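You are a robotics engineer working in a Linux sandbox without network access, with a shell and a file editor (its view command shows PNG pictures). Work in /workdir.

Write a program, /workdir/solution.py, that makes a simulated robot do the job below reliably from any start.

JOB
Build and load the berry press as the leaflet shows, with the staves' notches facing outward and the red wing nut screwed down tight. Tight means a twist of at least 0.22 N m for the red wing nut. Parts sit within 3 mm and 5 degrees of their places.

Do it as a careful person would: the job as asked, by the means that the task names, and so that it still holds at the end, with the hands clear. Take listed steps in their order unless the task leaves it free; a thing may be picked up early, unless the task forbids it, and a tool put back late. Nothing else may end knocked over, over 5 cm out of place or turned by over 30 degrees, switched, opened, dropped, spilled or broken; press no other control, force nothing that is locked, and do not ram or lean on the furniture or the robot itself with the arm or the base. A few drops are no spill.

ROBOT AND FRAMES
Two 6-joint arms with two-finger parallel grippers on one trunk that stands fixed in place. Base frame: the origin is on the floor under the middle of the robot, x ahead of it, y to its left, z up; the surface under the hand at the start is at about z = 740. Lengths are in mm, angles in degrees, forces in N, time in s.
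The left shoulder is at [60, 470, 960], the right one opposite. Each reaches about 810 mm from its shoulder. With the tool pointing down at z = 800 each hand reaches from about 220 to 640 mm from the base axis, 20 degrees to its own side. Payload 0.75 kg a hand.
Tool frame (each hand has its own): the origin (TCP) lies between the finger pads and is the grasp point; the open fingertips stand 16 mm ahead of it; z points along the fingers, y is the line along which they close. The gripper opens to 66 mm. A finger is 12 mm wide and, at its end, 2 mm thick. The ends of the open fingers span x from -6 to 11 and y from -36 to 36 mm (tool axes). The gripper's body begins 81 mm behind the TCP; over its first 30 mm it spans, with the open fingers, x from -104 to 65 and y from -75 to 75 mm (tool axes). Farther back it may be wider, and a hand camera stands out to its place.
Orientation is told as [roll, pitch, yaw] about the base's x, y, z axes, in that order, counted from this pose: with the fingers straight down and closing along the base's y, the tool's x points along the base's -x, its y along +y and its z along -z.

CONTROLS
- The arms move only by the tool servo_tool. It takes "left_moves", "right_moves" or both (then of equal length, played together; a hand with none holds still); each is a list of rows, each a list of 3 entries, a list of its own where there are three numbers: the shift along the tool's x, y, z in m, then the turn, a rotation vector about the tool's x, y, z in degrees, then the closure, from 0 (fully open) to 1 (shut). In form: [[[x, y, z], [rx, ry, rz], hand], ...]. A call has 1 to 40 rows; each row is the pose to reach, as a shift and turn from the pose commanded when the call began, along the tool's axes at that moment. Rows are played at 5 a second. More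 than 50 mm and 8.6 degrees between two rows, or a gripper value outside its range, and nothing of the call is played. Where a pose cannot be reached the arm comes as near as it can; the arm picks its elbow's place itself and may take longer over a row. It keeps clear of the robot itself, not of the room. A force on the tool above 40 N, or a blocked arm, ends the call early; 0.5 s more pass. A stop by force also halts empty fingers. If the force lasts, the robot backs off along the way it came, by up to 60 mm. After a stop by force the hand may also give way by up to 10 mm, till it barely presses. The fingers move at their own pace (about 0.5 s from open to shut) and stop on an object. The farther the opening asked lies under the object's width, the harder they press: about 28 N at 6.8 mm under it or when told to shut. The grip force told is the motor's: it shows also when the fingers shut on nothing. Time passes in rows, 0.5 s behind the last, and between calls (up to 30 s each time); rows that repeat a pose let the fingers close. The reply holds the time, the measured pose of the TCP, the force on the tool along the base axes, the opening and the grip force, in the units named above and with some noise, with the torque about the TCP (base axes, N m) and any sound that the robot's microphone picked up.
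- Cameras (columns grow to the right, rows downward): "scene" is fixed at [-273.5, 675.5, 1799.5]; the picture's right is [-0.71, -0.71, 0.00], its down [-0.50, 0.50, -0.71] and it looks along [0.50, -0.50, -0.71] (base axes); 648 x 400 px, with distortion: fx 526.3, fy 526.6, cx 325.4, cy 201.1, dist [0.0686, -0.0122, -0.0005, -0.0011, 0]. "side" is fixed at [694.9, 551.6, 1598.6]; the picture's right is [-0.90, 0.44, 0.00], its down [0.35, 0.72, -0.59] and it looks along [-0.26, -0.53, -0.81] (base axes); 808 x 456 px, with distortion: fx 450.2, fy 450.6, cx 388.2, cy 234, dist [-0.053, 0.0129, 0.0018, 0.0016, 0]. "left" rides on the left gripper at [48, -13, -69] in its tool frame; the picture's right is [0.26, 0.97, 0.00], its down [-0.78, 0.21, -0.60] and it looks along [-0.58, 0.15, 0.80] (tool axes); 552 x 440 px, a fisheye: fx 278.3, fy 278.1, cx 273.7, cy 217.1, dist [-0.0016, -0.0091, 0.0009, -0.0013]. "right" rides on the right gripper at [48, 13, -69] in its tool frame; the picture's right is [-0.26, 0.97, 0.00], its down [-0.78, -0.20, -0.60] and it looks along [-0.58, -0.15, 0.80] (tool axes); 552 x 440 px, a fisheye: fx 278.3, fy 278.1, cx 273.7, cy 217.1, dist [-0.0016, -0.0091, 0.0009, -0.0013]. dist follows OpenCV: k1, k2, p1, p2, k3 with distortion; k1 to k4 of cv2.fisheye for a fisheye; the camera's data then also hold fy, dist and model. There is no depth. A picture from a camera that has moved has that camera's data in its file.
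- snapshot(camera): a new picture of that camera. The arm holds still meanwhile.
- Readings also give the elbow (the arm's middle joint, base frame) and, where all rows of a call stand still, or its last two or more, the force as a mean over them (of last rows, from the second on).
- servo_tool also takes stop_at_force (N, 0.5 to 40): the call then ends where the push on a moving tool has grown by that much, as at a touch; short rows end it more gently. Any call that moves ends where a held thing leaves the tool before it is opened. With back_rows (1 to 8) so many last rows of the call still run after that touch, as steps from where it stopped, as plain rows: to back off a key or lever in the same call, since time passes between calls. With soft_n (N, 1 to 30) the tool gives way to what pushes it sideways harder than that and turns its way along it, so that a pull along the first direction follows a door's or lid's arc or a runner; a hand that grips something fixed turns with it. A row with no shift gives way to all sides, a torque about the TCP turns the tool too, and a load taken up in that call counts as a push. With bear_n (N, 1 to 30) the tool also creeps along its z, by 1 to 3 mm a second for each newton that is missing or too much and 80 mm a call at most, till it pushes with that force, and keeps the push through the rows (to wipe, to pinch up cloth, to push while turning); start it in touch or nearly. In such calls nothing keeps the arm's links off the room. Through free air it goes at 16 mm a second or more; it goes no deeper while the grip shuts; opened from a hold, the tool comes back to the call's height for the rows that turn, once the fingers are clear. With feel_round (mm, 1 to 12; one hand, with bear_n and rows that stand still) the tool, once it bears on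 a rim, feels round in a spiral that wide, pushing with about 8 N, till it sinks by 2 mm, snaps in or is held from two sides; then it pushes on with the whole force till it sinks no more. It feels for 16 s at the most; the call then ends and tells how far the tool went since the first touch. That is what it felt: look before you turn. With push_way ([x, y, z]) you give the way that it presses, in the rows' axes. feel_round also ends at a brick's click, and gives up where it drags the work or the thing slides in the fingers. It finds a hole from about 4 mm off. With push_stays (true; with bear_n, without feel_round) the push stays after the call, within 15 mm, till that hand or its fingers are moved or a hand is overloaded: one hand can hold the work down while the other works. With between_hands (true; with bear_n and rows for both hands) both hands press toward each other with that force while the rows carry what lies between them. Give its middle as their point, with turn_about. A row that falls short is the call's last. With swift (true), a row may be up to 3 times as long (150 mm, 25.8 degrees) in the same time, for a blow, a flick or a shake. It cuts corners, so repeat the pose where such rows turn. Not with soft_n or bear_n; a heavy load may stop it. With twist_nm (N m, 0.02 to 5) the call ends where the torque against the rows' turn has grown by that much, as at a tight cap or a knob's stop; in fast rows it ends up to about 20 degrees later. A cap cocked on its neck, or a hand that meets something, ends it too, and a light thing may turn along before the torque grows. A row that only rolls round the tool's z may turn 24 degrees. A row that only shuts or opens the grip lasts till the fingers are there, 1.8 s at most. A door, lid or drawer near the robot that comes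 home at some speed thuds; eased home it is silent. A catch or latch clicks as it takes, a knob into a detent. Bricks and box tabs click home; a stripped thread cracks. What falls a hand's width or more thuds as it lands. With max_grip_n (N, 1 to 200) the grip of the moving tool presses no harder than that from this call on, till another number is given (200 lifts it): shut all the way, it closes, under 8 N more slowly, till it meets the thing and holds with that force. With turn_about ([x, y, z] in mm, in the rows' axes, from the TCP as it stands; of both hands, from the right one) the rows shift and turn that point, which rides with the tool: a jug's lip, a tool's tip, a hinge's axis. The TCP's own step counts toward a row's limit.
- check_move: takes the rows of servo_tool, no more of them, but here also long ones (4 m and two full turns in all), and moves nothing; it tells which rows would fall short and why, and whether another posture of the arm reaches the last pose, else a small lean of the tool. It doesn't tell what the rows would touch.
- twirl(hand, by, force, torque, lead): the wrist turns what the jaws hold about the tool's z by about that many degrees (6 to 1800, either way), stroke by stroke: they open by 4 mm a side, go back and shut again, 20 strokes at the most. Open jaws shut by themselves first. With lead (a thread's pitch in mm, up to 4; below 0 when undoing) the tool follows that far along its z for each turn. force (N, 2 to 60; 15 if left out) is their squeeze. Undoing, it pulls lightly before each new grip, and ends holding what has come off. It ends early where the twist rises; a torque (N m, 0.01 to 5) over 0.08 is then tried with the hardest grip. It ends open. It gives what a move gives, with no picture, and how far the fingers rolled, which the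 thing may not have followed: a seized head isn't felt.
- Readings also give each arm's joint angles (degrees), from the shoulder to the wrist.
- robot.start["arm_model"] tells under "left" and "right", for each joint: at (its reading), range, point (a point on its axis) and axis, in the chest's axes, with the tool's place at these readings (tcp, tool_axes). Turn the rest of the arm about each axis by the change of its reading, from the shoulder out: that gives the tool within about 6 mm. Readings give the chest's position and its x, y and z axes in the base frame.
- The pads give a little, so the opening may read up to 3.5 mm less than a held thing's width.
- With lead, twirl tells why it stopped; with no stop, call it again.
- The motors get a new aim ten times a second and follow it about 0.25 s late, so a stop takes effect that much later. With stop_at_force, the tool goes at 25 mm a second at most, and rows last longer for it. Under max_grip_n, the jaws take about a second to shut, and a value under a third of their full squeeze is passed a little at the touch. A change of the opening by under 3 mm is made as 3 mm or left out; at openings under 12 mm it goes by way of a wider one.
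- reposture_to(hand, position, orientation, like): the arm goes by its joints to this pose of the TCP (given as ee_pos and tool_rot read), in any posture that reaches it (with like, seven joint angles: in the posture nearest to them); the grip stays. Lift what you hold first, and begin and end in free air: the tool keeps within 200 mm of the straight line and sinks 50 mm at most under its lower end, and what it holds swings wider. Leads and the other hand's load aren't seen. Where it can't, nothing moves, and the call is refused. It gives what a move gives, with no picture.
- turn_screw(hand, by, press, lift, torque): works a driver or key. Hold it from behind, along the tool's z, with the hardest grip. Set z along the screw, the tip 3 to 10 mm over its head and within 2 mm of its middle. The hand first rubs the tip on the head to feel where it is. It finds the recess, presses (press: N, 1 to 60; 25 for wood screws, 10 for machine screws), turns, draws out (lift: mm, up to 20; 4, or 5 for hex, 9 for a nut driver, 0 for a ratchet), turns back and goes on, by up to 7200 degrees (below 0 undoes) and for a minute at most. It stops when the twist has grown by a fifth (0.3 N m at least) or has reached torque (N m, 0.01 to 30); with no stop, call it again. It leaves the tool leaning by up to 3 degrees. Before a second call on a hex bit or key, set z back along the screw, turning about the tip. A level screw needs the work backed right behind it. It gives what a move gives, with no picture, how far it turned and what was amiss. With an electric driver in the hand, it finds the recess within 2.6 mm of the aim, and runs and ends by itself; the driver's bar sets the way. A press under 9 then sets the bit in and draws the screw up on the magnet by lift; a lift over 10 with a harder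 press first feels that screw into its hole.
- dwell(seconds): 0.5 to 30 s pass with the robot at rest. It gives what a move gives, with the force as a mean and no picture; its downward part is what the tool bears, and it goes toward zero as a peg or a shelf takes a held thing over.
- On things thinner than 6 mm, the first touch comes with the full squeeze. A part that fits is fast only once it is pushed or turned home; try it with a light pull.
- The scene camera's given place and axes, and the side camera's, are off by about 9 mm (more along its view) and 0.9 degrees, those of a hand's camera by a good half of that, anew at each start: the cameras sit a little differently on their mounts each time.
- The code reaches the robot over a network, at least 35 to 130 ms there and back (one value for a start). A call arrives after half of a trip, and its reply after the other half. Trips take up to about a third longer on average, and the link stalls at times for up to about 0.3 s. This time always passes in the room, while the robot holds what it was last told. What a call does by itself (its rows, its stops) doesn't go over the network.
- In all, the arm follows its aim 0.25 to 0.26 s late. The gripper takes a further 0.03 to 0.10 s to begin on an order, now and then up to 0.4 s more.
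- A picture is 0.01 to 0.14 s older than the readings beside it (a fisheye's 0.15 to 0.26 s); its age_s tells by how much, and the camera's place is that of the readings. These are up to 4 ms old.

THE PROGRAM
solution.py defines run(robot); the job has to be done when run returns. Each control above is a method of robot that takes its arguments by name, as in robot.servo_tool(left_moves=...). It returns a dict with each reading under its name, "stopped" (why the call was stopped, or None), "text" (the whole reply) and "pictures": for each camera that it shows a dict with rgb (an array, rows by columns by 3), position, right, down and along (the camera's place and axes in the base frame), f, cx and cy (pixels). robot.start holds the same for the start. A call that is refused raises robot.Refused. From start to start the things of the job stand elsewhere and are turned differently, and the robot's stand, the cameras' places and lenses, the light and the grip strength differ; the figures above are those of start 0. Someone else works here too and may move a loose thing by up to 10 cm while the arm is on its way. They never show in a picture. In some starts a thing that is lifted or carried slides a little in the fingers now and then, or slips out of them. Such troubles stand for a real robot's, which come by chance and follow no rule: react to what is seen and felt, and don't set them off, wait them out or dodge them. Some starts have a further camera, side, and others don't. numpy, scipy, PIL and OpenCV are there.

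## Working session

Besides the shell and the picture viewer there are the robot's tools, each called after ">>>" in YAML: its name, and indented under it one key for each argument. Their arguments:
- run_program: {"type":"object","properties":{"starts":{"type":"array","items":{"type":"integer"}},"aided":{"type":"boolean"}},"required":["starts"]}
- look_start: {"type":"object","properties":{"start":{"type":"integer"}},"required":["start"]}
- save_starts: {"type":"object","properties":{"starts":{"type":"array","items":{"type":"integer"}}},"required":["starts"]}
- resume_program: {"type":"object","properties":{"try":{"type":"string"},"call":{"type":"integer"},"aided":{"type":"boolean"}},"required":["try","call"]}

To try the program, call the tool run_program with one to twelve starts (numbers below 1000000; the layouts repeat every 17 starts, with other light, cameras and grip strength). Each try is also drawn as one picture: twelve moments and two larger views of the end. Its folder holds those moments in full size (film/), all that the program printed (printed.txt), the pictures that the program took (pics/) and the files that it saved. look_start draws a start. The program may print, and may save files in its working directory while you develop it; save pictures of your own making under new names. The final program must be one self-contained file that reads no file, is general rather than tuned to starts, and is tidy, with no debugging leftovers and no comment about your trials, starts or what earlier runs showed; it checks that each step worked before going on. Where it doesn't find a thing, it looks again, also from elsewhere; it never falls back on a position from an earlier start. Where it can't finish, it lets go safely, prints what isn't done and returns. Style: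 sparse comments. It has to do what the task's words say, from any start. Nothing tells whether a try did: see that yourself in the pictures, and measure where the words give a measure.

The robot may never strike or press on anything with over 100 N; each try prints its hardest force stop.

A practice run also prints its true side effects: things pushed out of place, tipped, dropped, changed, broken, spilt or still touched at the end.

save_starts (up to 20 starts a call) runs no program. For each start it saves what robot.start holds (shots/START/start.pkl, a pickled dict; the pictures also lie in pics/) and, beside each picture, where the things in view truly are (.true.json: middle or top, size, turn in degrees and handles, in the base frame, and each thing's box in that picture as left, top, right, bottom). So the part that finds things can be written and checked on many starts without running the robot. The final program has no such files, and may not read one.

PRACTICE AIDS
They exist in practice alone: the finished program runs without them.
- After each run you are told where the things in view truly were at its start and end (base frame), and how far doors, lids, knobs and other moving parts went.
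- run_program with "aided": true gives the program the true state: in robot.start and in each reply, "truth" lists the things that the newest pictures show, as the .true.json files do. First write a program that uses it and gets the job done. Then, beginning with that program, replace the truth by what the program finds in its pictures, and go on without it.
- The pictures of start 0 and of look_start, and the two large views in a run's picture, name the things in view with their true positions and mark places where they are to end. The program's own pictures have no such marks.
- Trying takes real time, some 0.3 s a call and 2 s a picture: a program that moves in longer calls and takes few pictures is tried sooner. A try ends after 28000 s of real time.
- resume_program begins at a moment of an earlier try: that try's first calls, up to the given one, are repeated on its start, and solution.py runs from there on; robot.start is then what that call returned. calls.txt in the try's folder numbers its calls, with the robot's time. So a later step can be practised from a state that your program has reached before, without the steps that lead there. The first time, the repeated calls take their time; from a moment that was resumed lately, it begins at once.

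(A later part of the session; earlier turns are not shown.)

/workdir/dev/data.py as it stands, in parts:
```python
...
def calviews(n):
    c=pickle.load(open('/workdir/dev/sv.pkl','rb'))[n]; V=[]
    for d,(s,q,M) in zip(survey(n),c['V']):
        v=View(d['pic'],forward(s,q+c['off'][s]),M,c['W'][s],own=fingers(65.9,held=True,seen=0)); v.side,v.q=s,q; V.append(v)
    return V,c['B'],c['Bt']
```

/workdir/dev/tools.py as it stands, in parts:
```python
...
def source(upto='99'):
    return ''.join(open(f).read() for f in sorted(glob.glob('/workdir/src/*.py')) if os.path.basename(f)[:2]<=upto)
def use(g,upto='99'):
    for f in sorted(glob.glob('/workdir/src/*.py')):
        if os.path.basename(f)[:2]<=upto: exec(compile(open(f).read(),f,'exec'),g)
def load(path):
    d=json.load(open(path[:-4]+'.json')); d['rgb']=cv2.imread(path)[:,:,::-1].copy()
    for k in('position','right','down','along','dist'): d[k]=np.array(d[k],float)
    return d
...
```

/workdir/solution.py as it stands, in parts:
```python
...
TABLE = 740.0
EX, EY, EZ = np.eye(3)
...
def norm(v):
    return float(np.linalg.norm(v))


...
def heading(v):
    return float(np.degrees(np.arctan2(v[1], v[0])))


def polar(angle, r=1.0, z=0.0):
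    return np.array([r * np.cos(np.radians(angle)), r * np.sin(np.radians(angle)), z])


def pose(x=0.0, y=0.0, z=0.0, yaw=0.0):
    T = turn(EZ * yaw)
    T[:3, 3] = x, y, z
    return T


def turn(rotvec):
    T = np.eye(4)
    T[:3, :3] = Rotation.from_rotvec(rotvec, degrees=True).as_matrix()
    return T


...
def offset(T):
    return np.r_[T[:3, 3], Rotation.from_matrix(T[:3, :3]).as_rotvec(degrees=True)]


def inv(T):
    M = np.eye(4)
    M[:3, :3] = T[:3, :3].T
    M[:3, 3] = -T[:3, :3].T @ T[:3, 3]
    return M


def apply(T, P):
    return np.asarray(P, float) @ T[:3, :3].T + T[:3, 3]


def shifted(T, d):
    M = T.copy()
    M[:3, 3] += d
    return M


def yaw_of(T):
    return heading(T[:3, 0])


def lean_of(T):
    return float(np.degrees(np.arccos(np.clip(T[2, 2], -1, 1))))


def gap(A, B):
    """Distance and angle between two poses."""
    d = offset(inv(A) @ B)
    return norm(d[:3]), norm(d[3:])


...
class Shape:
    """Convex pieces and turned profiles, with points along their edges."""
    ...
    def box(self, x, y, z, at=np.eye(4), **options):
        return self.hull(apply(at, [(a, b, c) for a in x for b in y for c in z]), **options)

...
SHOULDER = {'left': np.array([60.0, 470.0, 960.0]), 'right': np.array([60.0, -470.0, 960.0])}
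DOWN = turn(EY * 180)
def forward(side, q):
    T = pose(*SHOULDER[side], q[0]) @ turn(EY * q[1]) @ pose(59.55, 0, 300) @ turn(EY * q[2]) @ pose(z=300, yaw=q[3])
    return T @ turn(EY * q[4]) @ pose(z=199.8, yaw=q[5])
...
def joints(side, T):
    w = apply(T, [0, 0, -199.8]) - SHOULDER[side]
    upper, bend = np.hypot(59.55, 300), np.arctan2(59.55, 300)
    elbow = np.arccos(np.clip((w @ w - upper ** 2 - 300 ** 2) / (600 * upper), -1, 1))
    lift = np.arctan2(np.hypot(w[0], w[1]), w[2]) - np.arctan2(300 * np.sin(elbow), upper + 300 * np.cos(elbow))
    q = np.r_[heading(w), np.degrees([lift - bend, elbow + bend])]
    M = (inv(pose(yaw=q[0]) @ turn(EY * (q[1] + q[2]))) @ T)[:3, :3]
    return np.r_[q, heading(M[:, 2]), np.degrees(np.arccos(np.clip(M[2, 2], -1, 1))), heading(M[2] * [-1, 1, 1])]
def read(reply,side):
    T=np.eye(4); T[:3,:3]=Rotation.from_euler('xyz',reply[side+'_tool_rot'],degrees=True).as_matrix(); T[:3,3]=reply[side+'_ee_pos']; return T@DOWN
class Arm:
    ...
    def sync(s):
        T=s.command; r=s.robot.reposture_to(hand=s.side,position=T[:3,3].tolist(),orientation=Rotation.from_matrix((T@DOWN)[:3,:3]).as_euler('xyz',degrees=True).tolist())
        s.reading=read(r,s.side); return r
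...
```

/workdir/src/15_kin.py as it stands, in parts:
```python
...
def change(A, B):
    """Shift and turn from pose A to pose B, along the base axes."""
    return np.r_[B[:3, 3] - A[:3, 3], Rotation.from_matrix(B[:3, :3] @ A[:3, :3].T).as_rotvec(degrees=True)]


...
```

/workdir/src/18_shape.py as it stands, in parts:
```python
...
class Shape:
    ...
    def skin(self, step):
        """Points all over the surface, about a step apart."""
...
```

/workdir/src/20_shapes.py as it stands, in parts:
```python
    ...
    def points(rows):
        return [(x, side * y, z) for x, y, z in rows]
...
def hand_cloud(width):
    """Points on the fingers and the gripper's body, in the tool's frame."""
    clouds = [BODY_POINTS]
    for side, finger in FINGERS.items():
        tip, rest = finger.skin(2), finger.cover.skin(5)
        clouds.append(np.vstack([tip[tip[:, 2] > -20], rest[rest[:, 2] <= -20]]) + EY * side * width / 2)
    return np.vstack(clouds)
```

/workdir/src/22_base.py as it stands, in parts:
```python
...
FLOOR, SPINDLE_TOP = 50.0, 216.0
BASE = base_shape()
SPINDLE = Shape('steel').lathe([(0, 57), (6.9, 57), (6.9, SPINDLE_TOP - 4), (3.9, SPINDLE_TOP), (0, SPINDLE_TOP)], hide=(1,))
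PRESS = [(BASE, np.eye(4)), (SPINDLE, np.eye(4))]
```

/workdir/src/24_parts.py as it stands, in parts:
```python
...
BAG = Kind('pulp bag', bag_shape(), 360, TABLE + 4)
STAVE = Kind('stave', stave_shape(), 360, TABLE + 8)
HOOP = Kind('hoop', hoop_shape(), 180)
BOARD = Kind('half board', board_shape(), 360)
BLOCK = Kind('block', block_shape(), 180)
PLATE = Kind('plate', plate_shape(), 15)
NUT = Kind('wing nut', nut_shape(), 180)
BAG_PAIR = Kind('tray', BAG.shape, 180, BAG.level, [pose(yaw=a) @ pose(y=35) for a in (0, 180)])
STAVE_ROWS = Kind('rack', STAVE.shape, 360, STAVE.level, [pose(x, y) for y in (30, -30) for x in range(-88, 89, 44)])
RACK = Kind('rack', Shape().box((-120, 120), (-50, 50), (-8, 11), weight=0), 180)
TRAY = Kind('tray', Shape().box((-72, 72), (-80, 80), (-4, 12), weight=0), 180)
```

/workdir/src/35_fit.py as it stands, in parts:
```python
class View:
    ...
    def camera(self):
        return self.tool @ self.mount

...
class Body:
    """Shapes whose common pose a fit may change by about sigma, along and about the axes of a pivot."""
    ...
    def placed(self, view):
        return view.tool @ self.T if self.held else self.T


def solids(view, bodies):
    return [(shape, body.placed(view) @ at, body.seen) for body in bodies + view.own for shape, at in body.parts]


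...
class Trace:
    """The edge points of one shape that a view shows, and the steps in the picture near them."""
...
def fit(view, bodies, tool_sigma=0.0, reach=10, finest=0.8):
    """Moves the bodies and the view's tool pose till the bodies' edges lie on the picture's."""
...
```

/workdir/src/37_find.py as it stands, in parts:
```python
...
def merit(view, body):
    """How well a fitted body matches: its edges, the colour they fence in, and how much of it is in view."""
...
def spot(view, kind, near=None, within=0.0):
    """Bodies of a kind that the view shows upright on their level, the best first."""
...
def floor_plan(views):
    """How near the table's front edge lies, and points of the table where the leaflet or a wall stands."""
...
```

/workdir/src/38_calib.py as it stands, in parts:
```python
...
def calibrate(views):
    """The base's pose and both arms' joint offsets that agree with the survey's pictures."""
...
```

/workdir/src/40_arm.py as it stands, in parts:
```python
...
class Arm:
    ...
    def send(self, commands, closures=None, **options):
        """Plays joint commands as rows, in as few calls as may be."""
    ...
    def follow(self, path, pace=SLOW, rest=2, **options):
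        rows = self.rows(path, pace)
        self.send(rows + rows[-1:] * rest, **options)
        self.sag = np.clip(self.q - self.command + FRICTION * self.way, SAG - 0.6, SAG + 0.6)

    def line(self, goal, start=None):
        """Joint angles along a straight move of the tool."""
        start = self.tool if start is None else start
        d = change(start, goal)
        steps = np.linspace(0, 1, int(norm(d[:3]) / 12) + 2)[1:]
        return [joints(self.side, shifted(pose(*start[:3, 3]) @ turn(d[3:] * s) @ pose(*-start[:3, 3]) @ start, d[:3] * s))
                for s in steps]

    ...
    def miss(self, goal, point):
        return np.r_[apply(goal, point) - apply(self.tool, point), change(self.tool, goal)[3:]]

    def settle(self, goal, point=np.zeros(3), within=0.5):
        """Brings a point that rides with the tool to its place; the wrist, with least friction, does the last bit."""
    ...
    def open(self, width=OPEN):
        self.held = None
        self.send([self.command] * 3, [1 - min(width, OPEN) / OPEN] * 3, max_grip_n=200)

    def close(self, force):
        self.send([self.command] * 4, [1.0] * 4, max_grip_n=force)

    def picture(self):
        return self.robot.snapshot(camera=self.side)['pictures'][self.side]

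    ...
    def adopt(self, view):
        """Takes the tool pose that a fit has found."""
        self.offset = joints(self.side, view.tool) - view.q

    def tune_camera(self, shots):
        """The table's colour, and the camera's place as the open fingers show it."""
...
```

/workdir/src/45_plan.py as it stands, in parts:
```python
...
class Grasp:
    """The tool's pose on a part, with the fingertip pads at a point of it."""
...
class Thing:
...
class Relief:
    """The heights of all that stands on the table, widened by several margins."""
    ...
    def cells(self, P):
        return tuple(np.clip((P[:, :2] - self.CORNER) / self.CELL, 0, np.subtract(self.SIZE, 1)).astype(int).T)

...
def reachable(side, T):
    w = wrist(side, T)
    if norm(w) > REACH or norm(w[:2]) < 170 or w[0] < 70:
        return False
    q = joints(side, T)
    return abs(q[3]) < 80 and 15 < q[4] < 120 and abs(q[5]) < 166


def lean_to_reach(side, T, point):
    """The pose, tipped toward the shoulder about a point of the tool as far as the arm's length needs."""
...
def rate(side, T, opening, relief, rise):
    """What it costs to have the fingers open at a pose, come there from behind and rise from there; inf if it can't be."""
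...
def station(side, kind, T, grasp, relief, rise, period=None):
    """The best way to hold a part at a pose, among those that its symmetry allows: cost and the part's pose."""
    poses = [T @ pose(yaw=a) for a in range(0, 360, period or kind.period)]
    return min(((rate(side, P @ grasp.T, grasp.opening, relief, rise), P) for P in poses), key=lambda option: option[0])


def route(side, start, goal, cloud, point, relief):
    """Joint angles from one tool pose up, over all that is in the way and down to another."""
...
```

View /workdir/tmp/a.png

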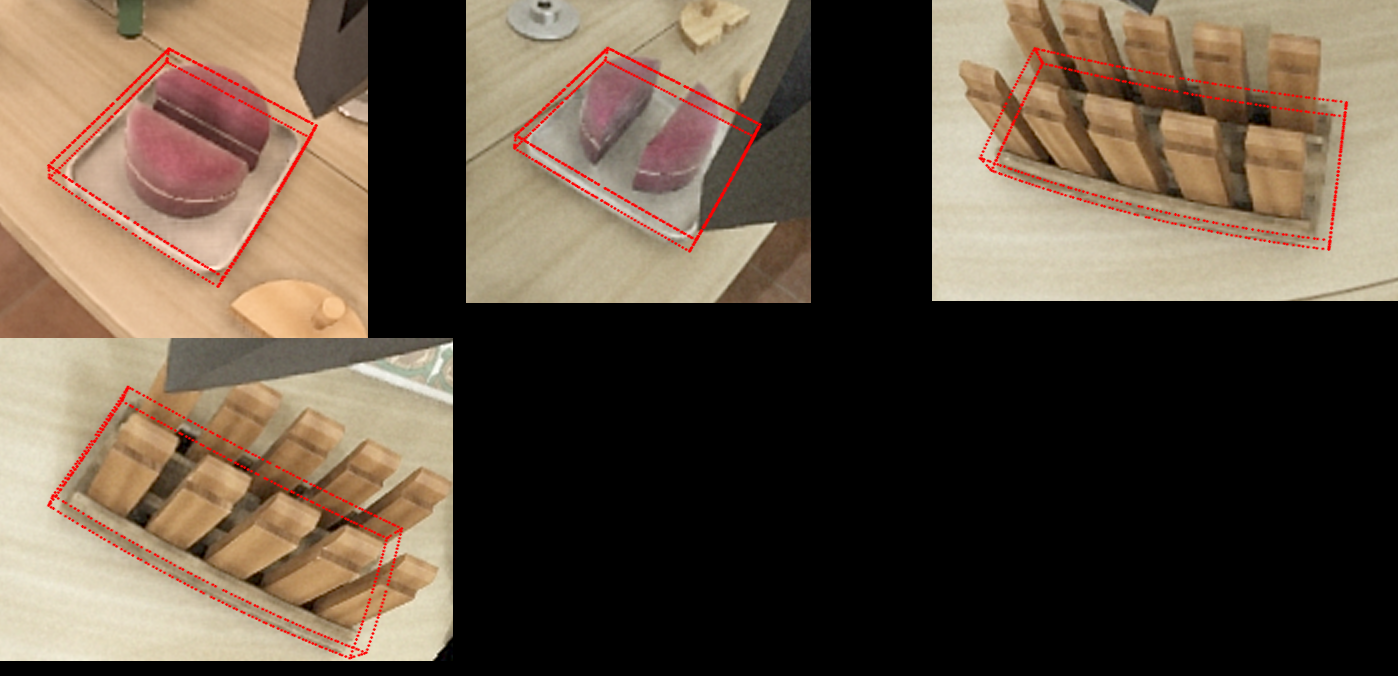

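```bash
cd /workdir && sed -i 's/(-120, 120), (-50, 50), (-8, 11)/(-117, 117), (-47, 47), (-8, 11)/; s/(-72, 72), (-80, 80), (-4, 12)/(-68, 68), (-77, 77), (-4, 12)/' src/24_parts.py && cat > src/50_bench.py <<'E'


# ---------------------------------------------------------------- the bench

class Seat:
    """A place on the press: pose on the base, depth to which it holds a part, and the side it is approached from."""

    def __init__(self, kind, at, depth, aside=(0, 0, 0)):
        self.kind, self.at, self.depth, self.aside = kind, at, depth, np.array(aside, float)


LOAD = FLOOR + 62
SEATS = {
    BAG: [Seat(BAG, pose(yaw=a) @ pose(y=29.5, z=FLOOR), 17.5, (0, 12, 0)) for a in (0, 180)],
    STAVE: [Seat(STAVE, pose(yaw=a) @ pose(y=62.7, z=FLOOR), 17.5, (0, 14, 0)) for a in range(0, 360, 36)],
    HOOP: [Seat(HOOP, pose(z=FLOOR + 77.3), 18)],
    BOARD: [Seat(BOARD, pose(yaw=a) @ pose(y=27, z=LOAD), 33, (0, 12, 0)) for a in (0, 180)],
    BLOCK: [Seat(BLOCK, pose(yaw=a) @ pose(x=24, z=LOAD + 13.7), 27, (10, 0, 0)) for a in (0, 180)],
    PLATE: [Seat(PLATE, pose(z=LOAD + 49.7), SPINDLE_TOP - LOAD - 49.7)],
    NUT: [Seat(NUT, pose(z=SPINDLE_TOP - 4), 4)],
}
SWEEPS = ([(-5, 250, -5), (25, 250, -5), (55, 270, -5), (55, 470, 8), (25, 470, 8), (-5, 470, 8)],
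          [(-20, 380, 0), (10, 360, 0), (40, 360, 0), (70, 400, 0), (40, 520, 15), (10, 520, 15), (10, 210, -15), (40, 210, -15)])
ARM_DOUBT = (4, 4, 3, 0.6, 0.6, 0.6)


class Unfinished(Exception):
    pass


class Bench:
    """What is known of the table, and the ways to look at it and to move over it."""

    def __init__(self, robot):
        self.arms = {side: Arm(robot, side) for side in SHOULDER}
        self.base = self.front = self.busy = None
        self.things, self.fixtures, self.walls = [], [], np.zeros((0, 3))

    def of(self, kind):
        return [thing for thing in self.things if thing.kind is kind]

    def relief(self, *without):
        press = apply(self.base, np.vstack([BASE.skin(1.5), SPINDLE.skin(1.5), SPOUT.skin(1.5)]))
        loose = [thing.points() for thing in self.things + self.fixtures if thing not in without]
        return Relief(np.vstack([press, self.walls + 330 * EZ] + loose))

    @staticmethod
    def outlook(side, angle, radius, tilt, z=1030):
        angle *= -np.sign(SHOULDER[side][1])
        return pose(*(SHOULDER[side] + polar(angle, radius))[:2], z, angle) @ turn(EY * -tilt) @ DOWN

    def cloud(self, arm):
        """Points of the hand and its load in the tool's frame, and the lowest of them."""
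        if arm.held:
            shape = arm.held.kind.shape
            return np.vstack([hand_cloud(arm.width), apply(arm.grip, shape.skin(4))]), arm.grip[:3, 3]
        return hand_cloud(arm.width), np.array([4.0, 0, 16])

    def travel(self, arm, goal):
        if self.busy not in (None, arm):
            self.park(self.busy)
        self.busy = arm
        if not arm.synced and not arm.held:
            arm.sync()
        path = route(arm.side, arm.tool, goal, *self.cloud(arm), self.relief(arm.held))
        arm.sag = SAG
        arm.follow(path, CARRY if arm.held else FAST)
        drift, arm.offset = arm.offset - arm.bias, arm.bias
        log('arrived', change(goal, forward(arm.side, arm.q + arm.offset + drift)))  #D

    def park(self, arm):
        self.busy = None
        goal = self.outlook(arm.side, -10, 260, 0, 1060)
        if self.base is None:
            arm.follow([joints(arm.side, goal)], FAST, 0)
        else:
            self.travel(arm, goal)
        self.busy = None

    def sweep(self, arm, outlooks):
        shots = []
        for place in outlooks:
            goal = self.outlook(arm.side, *place)
            if self.base is None:
                arm.follow([joints(arm.side, goal)], FAST)
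            else:
                self.travel(arm, goal)
            shots.append((arm.picture(), arm.q))
        self.park(arm)
        return shots

    def survey(self):
        """Looks the table over, tunes cameras and arms on the base, and notes where the parts are."""
        for arm in self.arms.values():
            arm.sync()
            self.park(arm)
        shots = {arm: [] for arm in self.arms.values()}
        for outlooks in SWEEPS:
            for arm in shots:
                shots[arm] += self.sweep(arm, outlooks)
                arm.tune_camera(shots[arm])
            base, offsets = calibrate([arm.view(*shot) for arm in shots for shot in shots[arm]])
            if base is None:
                continue
            self.base, self.things, self.fixtures = base, [], []
            for arm in shots:
                arm.offset = arm.bias = offsets[arm.side]
            views = [arm.view(*shot) for arm in shots for shot in shots[arm]]
            self.front, self.walls = floor_plan(views)
            log('base', offset(base), offsets, 'front', self.front)  #D
            if min([self.gather(views, kind) for kind in (HOOP, STAVE, BAG, NUT, PLATE, BLOCK, BOARD)]) > 0.3:
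                break
        if self.base is None:
            raise Unfinished('the press base was not found')

    def vacant(self, kind, T):
        """Whether a part could lie there, going by the others."""
        p = apply(T, kind.middle)
        others = [(apply(t.T, t.kind.middle), t.kind.shape.skin(4)) for t in self.things]
        near = [t for t in self.things if np.linalg.norm((t.points() - p)[:, :2], axis=1).min() < 8]
        return not near and norm((p - self.base[:3, 3])[:2]) > 80 and p[0] > self.front - 50

    def gather(self, views, kind):
        """Adds the missing parts of a kind that the views show; returns the least merit among them."""
        merits = [1.0]
        for group, fixture in ((STAVE_ROWS, RACK), (BAG_PAIR, TRAY)):
            if group.shape is kind.shape and not self.of(kind):
                best = max((body for view in views for body in spot(view, group)), key=lambda b: b.merit, default=None)
                if best and best.merit > 0.2:
                    self.things += [Thing(kind, best.T @ at) for _, at in group.parts]
                    self.fixtures.append(Thing(fixture, best.T))
                    merits.append(best.merit)
                    log('group', group.name, offset(best.T), best.merit)  #D
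        if len(self.of(kind)) < len(SEATS[kind]):
            for body in sorted((body for view in views for body in spot(view, kind)), key=lambda b: -b.merit):
                if len(self.of(kind)) < len(SEATS[kind]) and body.merit > 0.2 and self.vacant(kind, body.T):
                    self.things.append(Thing(kind, body.T))
                    merits.append(body.merit)
                    log('found', kind.name, offset(body.T), body.merit)  #D
        return min(merits) * (len(self.of(kind)) == len(SEATS[kind]))

    def look(self, arm, doubts=None, press=False, reach=14, view=None):
        """Fits the press, the held part and the doubted things to a picture; returns the view and the bodies."""
        view, doubts = view or arm.view(), doubts or {}
        bodies = {'press': Body(PRESS, self.base, seen=press)}
        for thing in self.things:
            if thing is arm.held:
                bodies[thing] = Body(thing.kind.parts, arm.grip, (2, 0.7, 2, 1.5, 4, 2), held=True)
            elif norm(thing.T[:3, 3] - view.camera[:3, 3]) < 330 or thing in doubts:
                middle = pose(*apply(thing.T, thing.kind.middle), yaw_of(thing.T))
                bodies[thing] = Body(thing.kind.parts, thing.T, doubts.get(thing, 0), pivot=middle, seen=thing in doubts)
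        fit(view, list(bodies.values()), ARM_DOUBT, reach)
        show(view, bodies)  #D
        return view, bodies
E
cat >> src/22_base.py <<'E'
SPOUT = Shape().box((-8, 8), (-127, -85), (15, 50), weight=0)
E
cat > src/60_job.py <<'E'


# ---------------------------------------------------------------- handling

SQUEEZE = {BAG: 16}
LIFT = 20.0


class Builder(Bench):
    # ---- drawing the base within reach

    @staticmethod
    def awkwardness(p):
        """About how many extra moves the job takes with the base at this point."""
        left, right = (norm((p - SHOULDER[side])[:2]) for side in ('left', 'right'))
        ring = np.array([p + polar(a, 62) for a in range(0, 360, 18)])
        far = [np.linalg.norm((ring - SHOULDER[side])[:, :2], axis=1) > 564 for side in ('left', 'right')]
        if min(left, right) > 530 or (far[0] & far[1]).any():
            return 100 + min(left, right) / 100
        return far[0].sum() * 0.6 + np.clip((right - 570) / 16, 0, 7)

    def better_place(self):
        here = self.base[:3, 3]
        others = cKDTree(np.vstack([t.points()[::5, :2] for t in self.things + self.fixtures] + [self.walls[:, :2]]))
        feet = np.vstack([BASE.skin(4), SPOUT.skin(4)]) @ self.base[:3, :3].T
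        feet = feet[np.linalg.norm(feet[:, :2], axis=1) > 92][::4, :2]

        def room(p):
            return min(others.query(feet + p[:2])[0].min(), others.query(p[:2])[0] - 95)
        needed = min(room(here) - 1, 12)
        shifts = [np.array([x, y, 0.0]) for x in range(-240, 101, 10) for y in range(-200, 201, 10) if np.hypot(x, y) >= 20]
        costs = [max(self.awkwardness(here + d + polar(a, 7)) for a in (-45, 45)) + 1 + norm(d) / 120 for d in shifts]
        for k in np.argsort(costs):
            goal = here + shifts[k]
            if costs[k] >= self.awkwardness(here):
                break
            if goal[0] > min(self.front + 105, here[0]) and room(goal) > 20 and self.rim_grasp(shifts[k]):
                if all(room(p) >= needed for p in np.linspace(here, goal, 12)):
                    return shifts[k]
        return None

    def rim_grasp(self, shift):
        """An arm and a tool pose on the base's rim from which it can be drawn or pushed that way."""
        relief, options = self.relief(), []
        for side in SHOULDER:
            for end, extra in ((0, 0), (180, 2)):
                for yaw in (90, 270):
                    for tilt in (0, 20, -20):
                        T = pose(*self.base[:3, 3], heading(shift) + end) @ Grasp((94.2, 0, 64), yaw, tilt, 5).T
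                        if reachable(side, shifted(T, shift * 1.2)):
                            options.append((rate(side, shifted(T, 10 * EZ), 18.4, relief, 20) + extra, side, T))
        best = min(options, key=lambda o: o[0], default=[np.inf])
        return best[1:] if best[0] < np.inf else None

    def draw_base(self):
        for _ in range(3):
            shift = self.better_place()
            log('base at', offset(self.base), 'awkward', self.awkwardness(self.base[:3, 3]), 'shift', shift)  #D
            if shift is None:
                return
            side, T = self.rim_grasp(shift)
            arm = self.arms[side]
            self.travel(arm, T @ pose(z=-60))
            if not self.check_base(arm):
                continue
            arm.open(20)
            arm.move(T @ pose(z=-15))
            arm.settle(T @ pose(z=-12), within=1)
            arm.move(T, CREEP)
            arm.close(200)
            start = arm.tool
            for _ in range(3):
                rest = (shift - change(start, arm.tool)[:3]) * [1, 1, 0]
                log('drag rest', rest, arm.width, arm.reply[side + '_force'])  #D
                if norm(rest) < 4 or arm.width < 2:
                    break
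                arm.send(arm.line(shifted(forward(side, arm.command), rest), forward(side, arm.command)))
            self.base = shifted(self.base, change(start, arm.tool)[:3] * [1, 1, 0])
            arm.send([arm.q - SAG] * 2)
            arm.open(20)
            arm.sag = SAG
            arm.move(arm.tool @ pose(z=-70))
            arm.open()
            self.place_base(arm)

    def place_base(self, arm):
        view = arm.view()
        body = Body(PRESS, self.base, (15, 15, 0, 0, 0, 5))
        fit(view, [body], (1, 1, 3, 0.5, 0.5, 0.3), reach=30)
        show(view, {'press': body})  #D
        self.base = body.T
        arm.adopt(view)

    def check_base(self, arm):
        view, bodies = self.look(arm, press=True, reach=20)
        arm.adopt(view)
        return bodies['press'].score > 0.5

    # ---- choosing a move

    def holds(self, kind, T, relief, rise, sides=SHOULDER, period=None):
        """Cost and pose for each arm and grasp that can hold a part there."""
        found = {(side, grasp): station(side, kind, T, grasp, relief, rise, period) for side in sides for grasp in GRASPS[kind]}
        return {key: value for key, value in found.items() if value[0] < np.inf}

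    def halts(self, thing, seat, relief):
        """Places where a part may be put down to be taken up anew: pose, and the seat if it is one."""
        if thing.kind is STAVE:
            taken = [t.seat for t in self.things]
            return [(self.base @ s.at, s) for s in SEATS[STAVE] if s is not seat and s not in taken]
        disc = np.array([polar(a, r, 5) for r in np.arange(0, thing.kind.radius + 6, 8) for a in range(0, 360, 10)])
        spots = [np.array([x, y, TABLE]) for x in np.arange(self.front + thing.kind.radius, 620, 25) for y in range(-300, 301, 25)]
        spots = [p for p in spots if relief.room(p + disc) >= 12]
        spots.sort(key=lambda p: max(norm((p - s)[:2]) for s in SHOULDER.values()))
        return [(pose(*p, yaw), None) for p in spots[:24:2] for yaw in range(0, thing.kind.period, 45)]

    def plan(self, things, seat):
        """The next move toward filling a seat: thing, arm, grasp, the thing's pose, its goal and the seat there."""
        kind, picks, options = seat.kind, {}, []
        for thing in things:
            picks[thing] = self.holds(kind, thing.T, self.relief(thing), LIFT)
        relief = self.relief(*things[:len(things) == 1], *[t for t in things if t.seat is seat])
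        ends = self.holds(kind, self.base @ seat.at, relief, seat.depth + 5, period=15 if kind is NUT else None)
        if kind is NUT:
            ends = {key: (0, T) for key, (_, T) in ends.items() if key[1] is GRASPS[NUT][0]}

        def pair(thing, places, then, there):
            for key in picks[thing].keys() & places.keys():
                cost = picks[thing][key][0] + places[key][0] + key[1].cost + then
                options.append((cost, thing, self.arms[key[0]], key[1], picks[thing][key][1], places[key][1], there))
        for thing in things:
            pair(thing, ends, 0, seat)
        if ends and min([o[0] for o in options], default=99) > 11:
            thing = min(things, key=lambda t: min([cost for cost, _ in picks[t].values()], default=np.inf))
            first, last = (sorted(d, key=lambda key: d[key][0] + key[1].cost)[:14] for d in (picks[thing], ends))
            relief = self.relief(thing)
            for T, there in self.halts(thing, seat, relief):
                onward = min(station(side, kind, T, grasp, relief, LIFT)[0] + ends[side, grasp][0] + grasp.cost for side, grasp in last)
                if onward < np.inf:
                    places = {key: station(key[0], kind, T, key[1], relief, LIFT + 5) for key in first}
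                    pair(thing, places, onward + 3, there)
        best = min(options, key=lambda o: o[0], default=[np.inf])
        log('plan', kind.name, SEATS[kind].index(seat), 'cost %.1f' % best[0], len(ends), [len(p) for p in picks.values()])  #D
        return best[1:] if best[0] < np.inf else None

    # ---- picking up

    def widest(self, arm, T, least, relief):
        return OPEN if relief.room(apply(T, CLOUDS[OPEN])) >= 7.5 else least

    def pick(self, thing, arm, grasp, T):
        """Looks at a part from just behind the grasp and takes it; False if it isn't as expected."""
        thing.T, kind = T, thing.kind
        hover = T @ grasp.T @ pose(z=-BACK)
        opening = self.widest(arm, hover, grasp.opening, self.relief())
        if abs(arm.width - opening) > 4:
            arm.open(opening)
        self.travel(arm, hover)
        if not self.sight(arm, thing):
            return False
        if gap(T, thing.T)[0] > 12 or gap(T, thing.T)[1] > 12:
            return False
        goal = thing.T @ grasp.T
        if opening > grasp.opening:
            arm.open(grasp.opening)
        arm.follow(arm.line(goal @ pose(z=-38)) + arm.line(goal @ pose(z=-28), goal @ pose(z=-38)))
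        arm.settle(goal @ pose(z=-28), within=1)
        arm.move(goal, (7, 3))
        arm.settle(goal, within=1.5)
        arm.close(SQUEEZE.get(kind, 200))
        log('gripped', arm.width, grasp.width, arm.squeeze, change(goal, arm.tool))  #D
        if abs(arm.width - grasp.width + 1.5) > 4.5:
            arm.open(grasp.opening)
            arm.move(arm.tool @ pose(z=-BACK))
            return False
        arm.held, arm.grip = thing, inv(grasp.T)
        rise = thing.seat.depth + 5 if thing.seat else LIFT
        thing.seat = None
        arm.move(shifted(arm.tool, rise * EZ), (7, 3), rest=0)
        return True

    def sight(self, arm, thing):
        """Measures a part's pose from near by."""
        kind = thing.kind
        mates = [t for t in self.of(kind) if norm(t.T[:3, 3] - thing.T[:3, 3]) < 110]
        doubt = (1.5, 1.5, 1, 2, 2, 3) if thing.seat else (1.5, 1.5, 0, 1, 1, 2) if kind is STAVE else (6, 6, 0, 0, 0, 6)
        view, bodies = self.look(arm, {t: doubt for t in mates}, bool(thing.seat), 26)
        if kind is STAVE and not thing.seat and not self.rack_known:
            for t in mates:
                t.T = t.T @ pose(yaw=180)
            flipped = self.look(arm, {t: doubt for t in mates}, False, 26, arm.view(view.pic))
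            scores = [sum(b[t].score for t in mates) for b in (bodies, flipped[1])]
            log('rack', scores)  #D
            self.rack_known = True
            if scores[1] > scores[0]:
                for t in self.of(STAVE):
                    t.T = t.T if t in mates else t.T @ pose(yaw=180)
                return False
            for t in mates:
                t.T = t.T @ pose(yaw=180)
        good = merit(view, bodies[thing])
        log('sight', kind.name, 'score %.2f merit %.2f' % (bodies[thing].score, good), bodies[thing].d, change(arm.tool, view.tool))  #D
        arm.adopt(view)
        thing.T = bodies[thing].T
        return True

    rack_known = False

    # ---- putting down

    def aim(self, arm, goal, seat, reach):
        """Looks at the held part and its seat; returns the tool pose that puts the one in the other."""
        doubts = {t: (0.7, 0.7, 0.5, 0.7, 0.7, 1) for t in self.things if t.seat and seat and seat.kind not in (BAG, STAVE)}
        view, bodies = self.look(arm, doubts, bool(seat), reach)
        log('aim', 'press %.2f held %.2f' % (bodies['press'].score, bodies[arm.held].score), bodies[arm.held].d, change(arm.tool, view.tool))  #D
        arm.grip = bodies[arm.held].T
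        if seat:
            arm.adopt(view)
            arm.bias = 0.8 * arm.bias + 0.2 * arm.offset
        return goal @ inv(arm.grip)

    def present(self, arm, goal, seat):
        """Brings the held part to rest just over its goal; returns the tool pose at the goal."""
        depth = seat.depth if seat else 2
        aside = (self.base @ seat.at)[:3, :3] @ seat.aside if seat else np.zeros(3)
        T = goal @ inv(arm.grip)
        self.travel(arm, lean_to_reach(arm.side, shifted(T, aside + (depth + 16) * EZ), arm.grip[:3, 3]))
        T = self.aim(arm, goal, seat, 16)
        over, gate = (lean_to_reach(arm.side, shifted(T, (depth + h) * EZ), arm.grip[:3, 3]) for h in (14, 4))
        arm.follow(arm.line(over) + arm.line(gate, over), (7, 3))
        for _ in range(3):
            arm.settle(gate, arm.grip[:3, 3])
            if not seat:
                break
            T = self.aim(arm, goal, seat, 6)
            gate = shifted(T, (depth + 4) * EZ)
            d = arm.miss(gate, arm.grip[:3, 3])
            log('gate', d)  #D
            if norm(d[:2]) < 0.9 and norm(d[3:]) < 1.8:
                break
        return T

    def lower(self, arm, T, depth):
        """Lowers the held part straight down to where the tool is at T's height; False if it hangs."""
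        point = arm.grip[:3, 3]
        for height in (depth - 8, -2) if depth > 10 else (-2,):
            drop = arm.miss(T, point)[2] + height
            arm.move(shifted(arm.tool, drop * EZ), CREEP, rest=1)
            d = arm.miss(T, point)
            log('lowered to', height, d, arm.reply[arm.side + '_force'])  #D
            if -d[2] > max(height, 0) + 3.5:
                return False
        return True

    def put(self, arm, grasp, goal, seat):
        thing = arm.held
        for _ in range(3):
            T = self.present(arm, goal, seat)
            if self.lower(arm, T, seat.depth if seat else 2):
                break
            arm.move(shifted(T, (seat.depth + 8 if seat else 10) * EZ), (7, 3))
        thing.T, thing.seat = goal, seat
        arm.open(grasp.opening)
        arm.sag = SAG
        hover = arm.tool @ pose(z=-BACK)
        arm.move(hover, (10, 3))
        if self.widest(arm, hover, 0, self.relief()):
            arm.open()
        if seat:
            view, bodies = self.look(arm, {thing: (2, 2, 2, 3, 3, 3)}, True, 12)
            arm.adopt(view)
            thing.T = bodies[thing].T
            d = change(goal @ pose(*thing.kind.middle), thing.T @ pose(*thing.kind.middle))
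            log('PLACED', thing.kind.name, 'score %.2f' % bodies[thing].score, d)  #D

    def fill(self, seat, done):
        for _ in range(8):
            if any(t.seat is seat for t in self.things):
                return
            things = [t for t in self.of(seat.kind) if t.seat not in done]
            move = self.plan(things, seat)
            if not move:
                raise Unfinished('no way to place the ' + seat.kind.name)
            thing, arm, grasp, T, goal, there = move
            log('move', arm.side, GRASPS[seat.kind].index(grasp), 'lean %.0f' % lean_of(T @ grasp.T @ DOWN), T[:3, 3], goal[:3, 3], there is seat)  #D
            if self.pick(thing, arm, grasp, T):
                if there is seat and seat.kind is NUT:
                    mark(self, 'nut')  #D
                    return self.screw(arm, goal, seat)
                self.put(arm, grasp, goal, there)
        raise Unfinished('the ' + seat.kind.name + ' would not go into its place')

    def build(self):
        if self.base is None:  #D
            pass  #D
        for step in (self.survey, self.draw_base):
            if step.__name__ in self.__dict__.setdefault('passed', []): continue  #D
            step()
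            self.passed.append(step.__name__); mark(self, step.__name__)  #D
        for kind, seats in SEATS.items():
            seats = sorted(seats, key=lambda s: -norm((self.base @ s.at)[:3, 3] - SHOULDER['left']))
            for k, seat in enumerate(seats):
                self.fill(seat, seats[:k])
                mark(self, kind.name + str(k))  #D

    def screw(self, arm, goal, seat):
        raise Unfinished('nut')


def run(robot):
    builder = Builder(robot)
    builder = revive(builder)  #D
    try:
        builder.build()
    except Unfinished as reason:
        print('Not finished:', reason)
E
sed -i 's/self.lens, self.rgb = Lens(pic), pic\[.rgb.\]/self.pic, self.lens = pic, Lens(pic)/' src/35_fit.py
sed -i 's/v\.rgb/v.pic["rgb"]/g' dev/shapefit.py
cat > dev/harness.py <<'E'


# ---------------------------------------------------------------- dev harness
import pickle as _pk, time as _time, os as _os, traceback as _tb, sys as _sys
np.set_printoptions(precision=1, suppress=True, linewidth=200)
RESUME = None
_S = dict(calls=0, pics=0, t0=_time.time(), log=None, rec=None, clock=0, shows=0)
def log(*a):
    if _S['log'] is None: _S['log'] = open('log.txt', 'w')
    print('[%d %.0f]' % (_S['calls'], _S['clock']), *['%.2f' % x if isinstance(x, (float, np.floating)) else x for x in a], file=_S['log'], flush=True)
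def show(view, bodies):
    _os.makedirs('ov', exist_ok=True); B = list(bodies.values()); th = solids(view, B)
    a = (255 * (view.pic['rgb'][:, :, ::-1] / 255.) ** .7).astype(np.uint8); a = cv2.resize(a, None, fx=2, fy=2, interpolation=cv2.INTER_CUBIC)
    for b in B:
        for s, at in b.parts if b.seen else ():
            t = Trace(view, s, b.placed(view) @ at, th)
            for u, r in zip(t.uv, t.rim): cv2.circle(a, tuple((((u + .5) * 2 - .5) * 16).astype(int).tolist()), 14, (0, 255, 255) if b.held else (0, 0, 255) if r else (255, 0, 255), -1, cv2.LINE_AA, 4)
    _S['shows'] += 1; cv2.imwrite('ov/%03d_%d.jpg' % (_S['calls'], _S['shows']), a[::-1, ::-1], [1, 85])
class _Pk(_pk.Pickler):
    def persistent_id(s, o):
        if isinstance(o, _Rec): return ('robot',)
        if isinstance(o, Kind): return ('kind', [k for k, v in globals().items() if v is o][0])
        if isinstance(o, Seat): return ('seat', list(SEATS).index(o.kind), SEATS[o.kind].index(o))
    def reducer_override(s, o):
        if type(o) in (Arm, Thing): return (dict, (), None, None, iter([('__cls', type(o).__name__)] + list(o.__dict__.items())))
        return NotImplemented
def mark(b, name):
    _os.makedirs('ck', exist_ok=True); log('MARK', name, 'real %.0f' % (_time.time() - _S['t0']))
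    _Pk(open('ck/%d.pkl' % _S['calls'], 'wb')).dump(b.__dict__)
def revive(b):
    if not RESUME: return b
    class U(_pk.Unpickler):
        def persistent_load(s, p): return b.arms['left'].robot if p[0] == 'robot' else globals()[p[1]] if p[0] == 'kind' else SEATS[list(SEATS)[p[1]]][p[2]]
    memo = {}
    def back(o):
        if id(o) in memo: return memo[id(o)]
        if isinstance(o, dict) and '__cls' in o:
            x = memo[id(o)] = object.__new__(globals()[o['__cls']]); x.__dict__.update({k: back(v) if k != 'reply' else v for k, v in o.items() if k != '__cls'}); return x
        if isinstance(o, dict): return {k: back(v) for k, v in o.items()}
        return [back(v) for v in o] if isinstance(o, list) else o
    d = U(open(RESUME, 'rb')).load(); b.__dict__.update(back(d)); _S['calls'] = int(RESUME.split('/')[-1][:-4]); return b
class _Rec:
    def __init__(s, r): s.r, s.start, s.Refused = r, r.start, r.Refused; s.f = open('rec.pkl', 'wb'); _pk.dump({k: v for k, v in r.start.items() if k != 'pictures'}, s.f)
    def __getattr__(s, name):
        def call(**kw):
            try: out = getattr(s.r, name)(**kw)
            except s.Refused as e: log('REFUSED', name, e); _pk.dump((name, kw, None), s.f); raise
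            _S['calls'] += 1; _S['clock'] = out.get('clock', _S['clock'])
            keep = dict(out)
            if out.get('pictures'): keep['pictures'] = {k: dict(p, rgb=cv2.imencode('.png', p['rgb'])[1]) for k, p in out['pictures'].items()}
            _pk.dump((name, kw, keep), s.f); s.f.flush()
            if 'sound' in out['text'].lower() or 'hear' in out['text'].lower(): log('SOUND', [l for l in out['text'].split('\n') if 'sound' in l.lower() or 'hear' in l.lower()])
            return out
        return call
_run = run
def run(robot):
    try: _run(_Rec(robot))
    except Exception: log(_tb.format_exc()); print(_tb.format_exc()[-600:])
    log('END real %.0f' % (_time.time() - _S['t0']))
E
cat > build.py <<'E'
"""build.py [final | RUN CALL] [extra.py]"""
import sys,glob,re
src=''.join(open(f).read() for f in sorted(glob.glob('/workdir/src/*.py'))); a=sys.argv[1:]
if a[:1]==['final']:
    src=''.join(l for l in src.splitlines(True) if not l.rstrip().endswith('#D'))
else:
    if a and a[-1].endswith('.py'): src+='\n'+open(a.pop()).read()
    h=open('/workdir/dev/harness.py').read()
    if a: h=h.replace('RESUME = None','RESUME = %r'%('%s/ck/%s.pkl'%(glob.glob('/workdir/runs/%s*'%a[0])[0],a[1])))
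    src+=h
compile(src,'solution.py','exec'); open('/workdir/solution.py','w').write(src); print(src.count('\n'),'lines')
E
python3 build.py
cat > dev/plantest.py <<'E'
from data import *
use(globals()); import time
def log(*a): print(*a) if VERB else 0
VERB=len(sys.argv)>2 and sys.argv[1]=='v'
class R: start=pickle.load(open('/workdir/shots/0/start.pkl','rb'))
def scene(n):
    b=Builder(R); V,B,Bt=calviews(n); b.base=B; b.front,b.walls=floor_plan(V)
    for k in (HOOP, STAVE, BAG, NUT, PLATE, BLOCK, BOARD): b.gather(V,k)
    for t in b.of(STAVE):
        if t.T[0,1]>0: t.T=t.T@pose(yaw=180)
    return b
def dry(b,n):
    t0=time.time(); a=b.awkwardness(b.base[:3,3]); s=b.better_place()
    if s is not None: b.base=shifted(b.base,s)
    o=['%d shift %s awk %.1f>%.1f D %d/%d (%.0fs)'%(n,s,a,b.awkwardness(b.base[:3,3]),*[norm((b.base[:3,3]-x)[:2]) for x in SHOULDER.values()],time.time()-t0)]
    for kind,seats in SEATS.items():
        seats = sorted(seats, key=lambda s: -norm((b.base @ s.at)[:3, 3] - SHOULDER['left'])); o.append('| '+kind.name[-5:])
        for k,seat in enumerate(seats):
            for _ in range(4):
                if any(t.seat is seat for t in b.things): break
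                th=[t for t in b.of(kind) if t.seat not in seats[:k]]
                m=th and b.plan(th,seat)
                if not m: o.append('FAIL'); break
                thing,arm,g,T,goal,there=m; thing.T,thing.seat=goal,there
                o.append('%s%d%s%s'%(arm.side[0],lean_of(T@g.T@DOWN)+.5,'T' if kind is STAVE and g.cost else '','' if there is seat else '>'))
    print(*o,'%.0fs'%(time.time()-t0),flush=True)
if __name__=='__main__':
  for n in map(int,sys.argv[1+VERB:]): dry(scene(n),n)
E
cd dev; python3 plantest.py 0 1 2 3 4 > ../tmp/o1 2>&1 & python3 plantest.py 5 6 7 8 > ../tmp/o2 2>&1; wait; cat ../tmp/o1 ../tmp/o2
```

```text
1578 lines
0 shift [-60.  40.   0.] awk 105.6>1.3 D 490/591 (2s) | p bag r45 r12> r45 | stave l0 l0 l12 l0 l12 l12 l12 l0 l12 l0 | hoop l0 | board r24 r24 | block r12 r24 | plate r12 | g nut FAIL 16s
1 shift None awk 106.5>106.5 D 653/718 (0s) | p bag FAIL l45 | stave FAIL FAIL FAIL l35 l35 l24 l24 l24 FAIL FAIL | hoop l40 | board FAIL FAIL | block FAIL FAIL | plate r12> l35 | g nut FAIL 18s
2 shift [-20.  10.   0.] awk 105.1>7.0 D 490/759 (1s) | p bag l45 l0> l45 | stave l0 l0 l0 l12 l12 l12 l12 l0 l0 l0 | hoop l0 | board FAIL FAIL | block r24> l12 r35> l0 | plate r12> l0 | g nut r12> l0 19s
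3 shift [-80.  10.   0.] awk 105.3>7.2 D 578/491 (1s) | p bag r45 r12> l45 | stave l0> r0 l45 l24 l12 l12 l12T> l12 l12 l24> r0 l35 l45 | hoop l0 | board r24 FAIL | block r0 r45 | plate r12 | g nut r0 15s
4 shift [-120.  -20.    0.] awk 105.5>4.8 D 477/646 (0s) | p bag r45 r45 | stave l0 l0 l12 l0 l12 l12 l0 l0 l0 l0 | hoop l0 | board FAIL r24 | block r35 r24> r35 | plate r35 | g nut FAIL 9s
5 shift None awk 7.0>7.0 D 446/715 (1s) | p bag r45 r0> r45 | stave l0 l0 l0 l12 l12 l12 l12 l0 l0 l0 | hoop l10 | board FAIL FAIL | block r45 r12> l24 | plate r35> l12 | g nut FAIL 18s
6 shift [-100.   20.    0.] awk 105.6>1.9 D 485/601 (1s) | p bag r24> l45 r24> l45 | stave l0 l0 l0 l12 l12 l12 l12 l12 l0 l0 | hoop l0 | board FAIL r24 | block r12 r35 | plate r24 | g nut FAIL 16s
7 shift [-30.  20.   0.] awk 105.0>6.0 D 561/503 (1s) | p bag r0> r45 r12> r45 | stave l0> r0 l24 l24 l12 l12 l12 l12 l12 l0 l0 | hoop l0 | board r0 FAIL | block r0 l35 | plate r0 | g nut r0 17s
8 shift [-100.  -50.    0.] awk 105.2>4.3 D 487/639 (0s) | p bag r45 r0> r45 | stave l0 l0 l0 l12 l12 l0 l12 l12 l0 l12 | hoop l0 | board FAIL r24 | block r35> r24 l45> r35 | plate r35 | g nut FAIL 16s
```

```bash
cd /workdir/dev && cat > pt2.py <<'E'
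from plantest import *
import plantest
b=scene(0); b.base=shifted(b.base,[-60,40,0])
def seat_all(kinds):
    for k in kinds:
        for t,s in zip(b.of(k),SEATS[k]): t.T,t.seat=b.base@s.at,s
def why(T,g,rel):
    P=apply(T@g.T,CLOUDS[g.opening]); r=rel.room(P); c=rel.cells(P); lv=rel.levels[min(5,([0]+list(rel.MARGINS)).index(r))]; bad=P[:,2]<=lv[c]
    return r,(CLOUDS[g.opening][bad].mean(0).round(),(apply(inv(b.base),P[bad].mean(0))).round()) if bad.any() else ''
rel=b.relief()
for i,g in enumerate(GRASPS[BAG]):
    if i//18 in(1,3) and i%9>2 and (i%9%2==1)==(i%18<9): print('bag',i,round(lean_of(g.T@DOWN)),*why(b.base@SEATS[BAG][0].at,g,rel))
seat_all([BAG,STAVE,HOOP]); rel=b.relief()
for i,g in enumerate(GRASPS[BOARD]):
    if i%9==0: print('board',i//9*30,[why(b.base@SEATS[BOARD][0].at,h,rel)[0] for h in GRASPS[BOARD][i:i+9]],*why(b.base@SEATS[BOARD][0].at,g,rel)[1])
t=b.of(NUT)[0]; print([(T[:2,3].round(),[round(norm((T[:3,3]-s)[:2])) for s in SHOULDER.values()]) for T,_ in b.halts(t,None,b.relief(t))[::4]],b.front)
b=scene(1); print(b.front,b.base[:3,3],[(t.kind.name,t.T[:2,3].round()) for t in b.things if t.kind in(BLOCK,HOOP)],b.rim_grasp(np.array([-140,80,0.])))
E
python3 pt2.py
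```

```text
bag 21 24 0.0 (array([ 59., -32., -72.]), array([ -0.,  -3., 190.]))
bag 23 35 0.0 (array([ 68., -30., -60.]), array([  3.,  -1., 186.]))
bag 25 45 1.5 (array([  8., -25.,  15.]), array([ 9.,  4., 91.]))
bag 31 24 0.0 (array([-57.,  30., -84.]), array([ -2.,  -1., 202.]))
bag 33 35 0.0 (array([-76.,  29., -81.]), array([  2.,  -0., 213.]))
bag 35 45 1.5 (array([-1., 25., 15.]), array([ 9.,  4., 93.]))
bag 57 24 0.0 (array([ 64., -31., -71.]), array([  0.,  -2., 190.]))
bag 59 35 0.0 (array([ 70., -27., -56.]), array([  6.,   2., 184.]))
bag 61 45 4.5 (array([  8., -24.,  16.]), array([14.,  5., 92.]))
bag 67 24 0.0 (array([-61.,  30., -84.]), array([  1.,  -1., 204.]))
bag 69 35 0.0 (array([-81.,  28., -80.]), array([  4.,   1., 215.]))
bag 71 45 4.5 (array([-0., 24., 16.]), array([14.,  5., 91.]))
board 0 [0.0, 0.0, 0.0, 0.0, 0.0, 0.0, 0.0, 0.0, 0.0] [  4. -27. -10.] [ -0.   2. 157.]
board 30 [0.0, 0.0, 0.0, 0.0, 0.0, 0.0, 0.0, 0.0, 0.0] [ 15. -23. -21.] [  2.   3. 168.]
board 60 [0.0, 0.0, 0.0, 1.5, 0.0, 0.0, 0.0, 0.0, 0.0] [ 26. -19. -57.] [  5.  -0. 204.]
board 90 [0.0, 0.0, 3, 4.5, 7.5, 0.0, 7.5, 0.0, 0.0] [ 32.   1. -59.] [ -1.   1. 206.]
board 120 [0.0, 0.0, 0.0, 1.5, 0.0, 0.0, 0.0, 0.0, 0.0] [ 26.  19. -56.] [ -6.  -0. 203.]
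board 150 [0.0, 0.0, 0.0, 0.0, 0.0, 0.0, 0.0, 0.0, 0.0] [ 15.  23. -22.] [ -2.   3. 169.]
board 180 [0.0, 0.0, 0.0, 0.0, 0.0, 0.0, 0.0, 0.0, 0.0] [  5.  27. -10.] [  1.   2. 157.]
board 210 [0.0, 0.0, 0.0, 0.0, 0.0, 0.0, 0.0, 0.0, 0.0] [ -9.  22. -18.] [ -0.   3. 165.]
board 240 [0.0, 0.0, 0.0, 0.0, 4.5, 0.0, 0.0, 0.0, 0.0] [-20.  19. -43.] [  5.  -2. 190.]
board 270 [7.5, 7.5, 7.5, 7.5, 4.5, 0.0, 3, 0.0, 0.0] [-15.  -5. -39.] [ -5.   9. 186.]
board 300 [0.0, 0.0, 1.5, 0.0, 3, 0.0, 0.0, 0.0, 0.0] [-19. -19. -43.] [ -5.  -1. 190.]
board 330 [0.0, 0.0, 0.0, 0.0, 0.0, 0.0, 0.0, 0.0, 0.0] [ -9. -22. -18.] [  0.   3. 165.]
[(array([483.,   0.]), [633, 633]), (array([483., -25.]), [651, 614]), (array([458., -50.]), [655, 579]), (array([533.,   0.]), [667, 667]), (array([508.,  25.]), [632, 668]), (array([458., -75.]), [675, 561]), (array([533.,  25.]), [650, 685]), (array([508., -50.]), [687, 614]), (array([558., -25.]), [702, 668]), (array([533., -50.]), [703, 633]), (array([583.,   0.]), [703, 703]), (array([558., -50.]), [720, 652])] 212.0
302.0 [558.75  47.55 740.  ] [('hoop', array([421., 342.])), ('block', array([362.,  54.])), ('block', array([ 610., -333.]))] None
```

```bash
cd /workdir && ls runs/007_start0/pics | grep png | tr '\n' ' '; tail -22 runs/007_start0/calls.txt | cut -c1-150; tail -12 runs/007_start0/printed.txt | cut -c1-260
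```

```text
000_left.png 000_right.png 000_scene.png 000_side.png 003_left.png 006_left.png 008_left.png 012_left.png 014_left.png 018_left.png 020_left.png 024_left.png 026_left.png 029_left.png 033_left.png 035_left.png 037_left.png 041_left.png 043_left.png 046_left.png 051_left.png 054_left.png 056_left.png 059_left.png 061_left.png 064_right.png 066_right.png 069_right.png 071_right.png 074_right.png 39 50.8 s servo_tool
40 53.2 s servo_tool
41 56.4 s servo_tool
42 56.5 s snapshot
43 59.8 s servo_tool
44 59.9 s snapshot
45 61.9 s servo_tool
46 62.0 s snapshot
47 64.9 s servo_tool
48 65.0 s snapshot
49 68.8 s servo_tool
50 69.0 s snapshot
51 70.6 s servo_tool
52 70.7 s snapshot
53 73.3 s servo_tool
54 73.4 s snapshot
55 75.6 s servo_tool
56 75.7 s snapshot
57 78.3 s servo_tool
58 78.4 s snapshot
59 80.8 s servo_tool
60 80.9 s snapshot
left cmd [ 400.  400. 1000.] [ 0.  0. -0.] err [-2.4  1.1 -0.4] [-0.6 -0.1  0.2] F [-8.1, 2.3, -3.5] w 65.9 []
right cmd [ 420.  -80. 1060.] [0. 0. 0.] err [ 0.1 -7.1  3.7] [ 0.2 -0.4  0.6] F [-5.6, -6.2, -1.6] w 65.9 ['right hand out of reach, approached as far as the arm can: row 9 (row 9: the arm is stretched; short by 8.0 mm and 0.0 degrees)']
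left cmd [ 380.   90. 1040.] [ -0. -50. -80.] err [0.7 3.6 1. ] [0.2 0.1 0.1] F [-6.7, 4.6, -0.8] w 65.9 []
right cmd [ 420.1  -87.1 1063.7] [ 0.  0. 90.] err [  0.3   0.2 -13.4] [-1.2  0.9 -0.8] F [3.0, 3.1, -0.2] w 65.9 []
right cmd [ 420.1  -87.1 1063.7] [ 0.  0. 45.] err [-0.3  0.1 -8.9] [-0.8  0.5 -0.3] F [-3.6, -3.0, -3.7] w 65.9 []
right cmd [ 420.1  -87.1 1063.7] [  0.   0. 100.] err [-0.7  0.  -4.4] [-0.4  0.1 -1. ] F [1.0, 0.5, 1.3] w 0.0 []
right cmd [ 420.1  -87.1 1063.7] [ 0.  0. 10.] err [-1.1 -0.2 -4. ] [-0.5  0.1 -0.4] F [-4.6, -5.7, -1.3] w 0.0 []
right cmd [ 420.1  -87.1 1063.7] [ 0.  0. 10.] err [-1.1 -0.1 -4. ] [-0.5  0.1 -0.4] F [-3.2, -4.5, -0.8] w 0.0 []
right cmd [ 420.1  -87.1 1063.7] [ 0.  0. 10.] err [-1.2 -0.2 -3.9] [-0.5  0.1 -0.4] F [-2.7, -4.2, -2.3] w 10.1 []
right cmd [ 420.1  -87.1 1063.7] [ 0.  0. 10.] err [-1.2  0.1 -5.1] [-0.5  0.1 -0.4] F [3.4, 3.6, 0.8] w 20.2 []
right cmd [ 420.1  -87.1 1063.7] [ 0.  0. 10.] err [-1.3 -0.2 -4. ] [-0.5  0.1 -0.4] F [-2.3, -3.2, -0.5] w 33.1 []
right cmd [ 420.1  -87.1 1063.7] [ 0.  0. 10.] err [-1.8 -0.6 -0.9] [-0.4 -0.1 -0.4] F [-3.6, -3.9, 0.1] w 49.0 []
```

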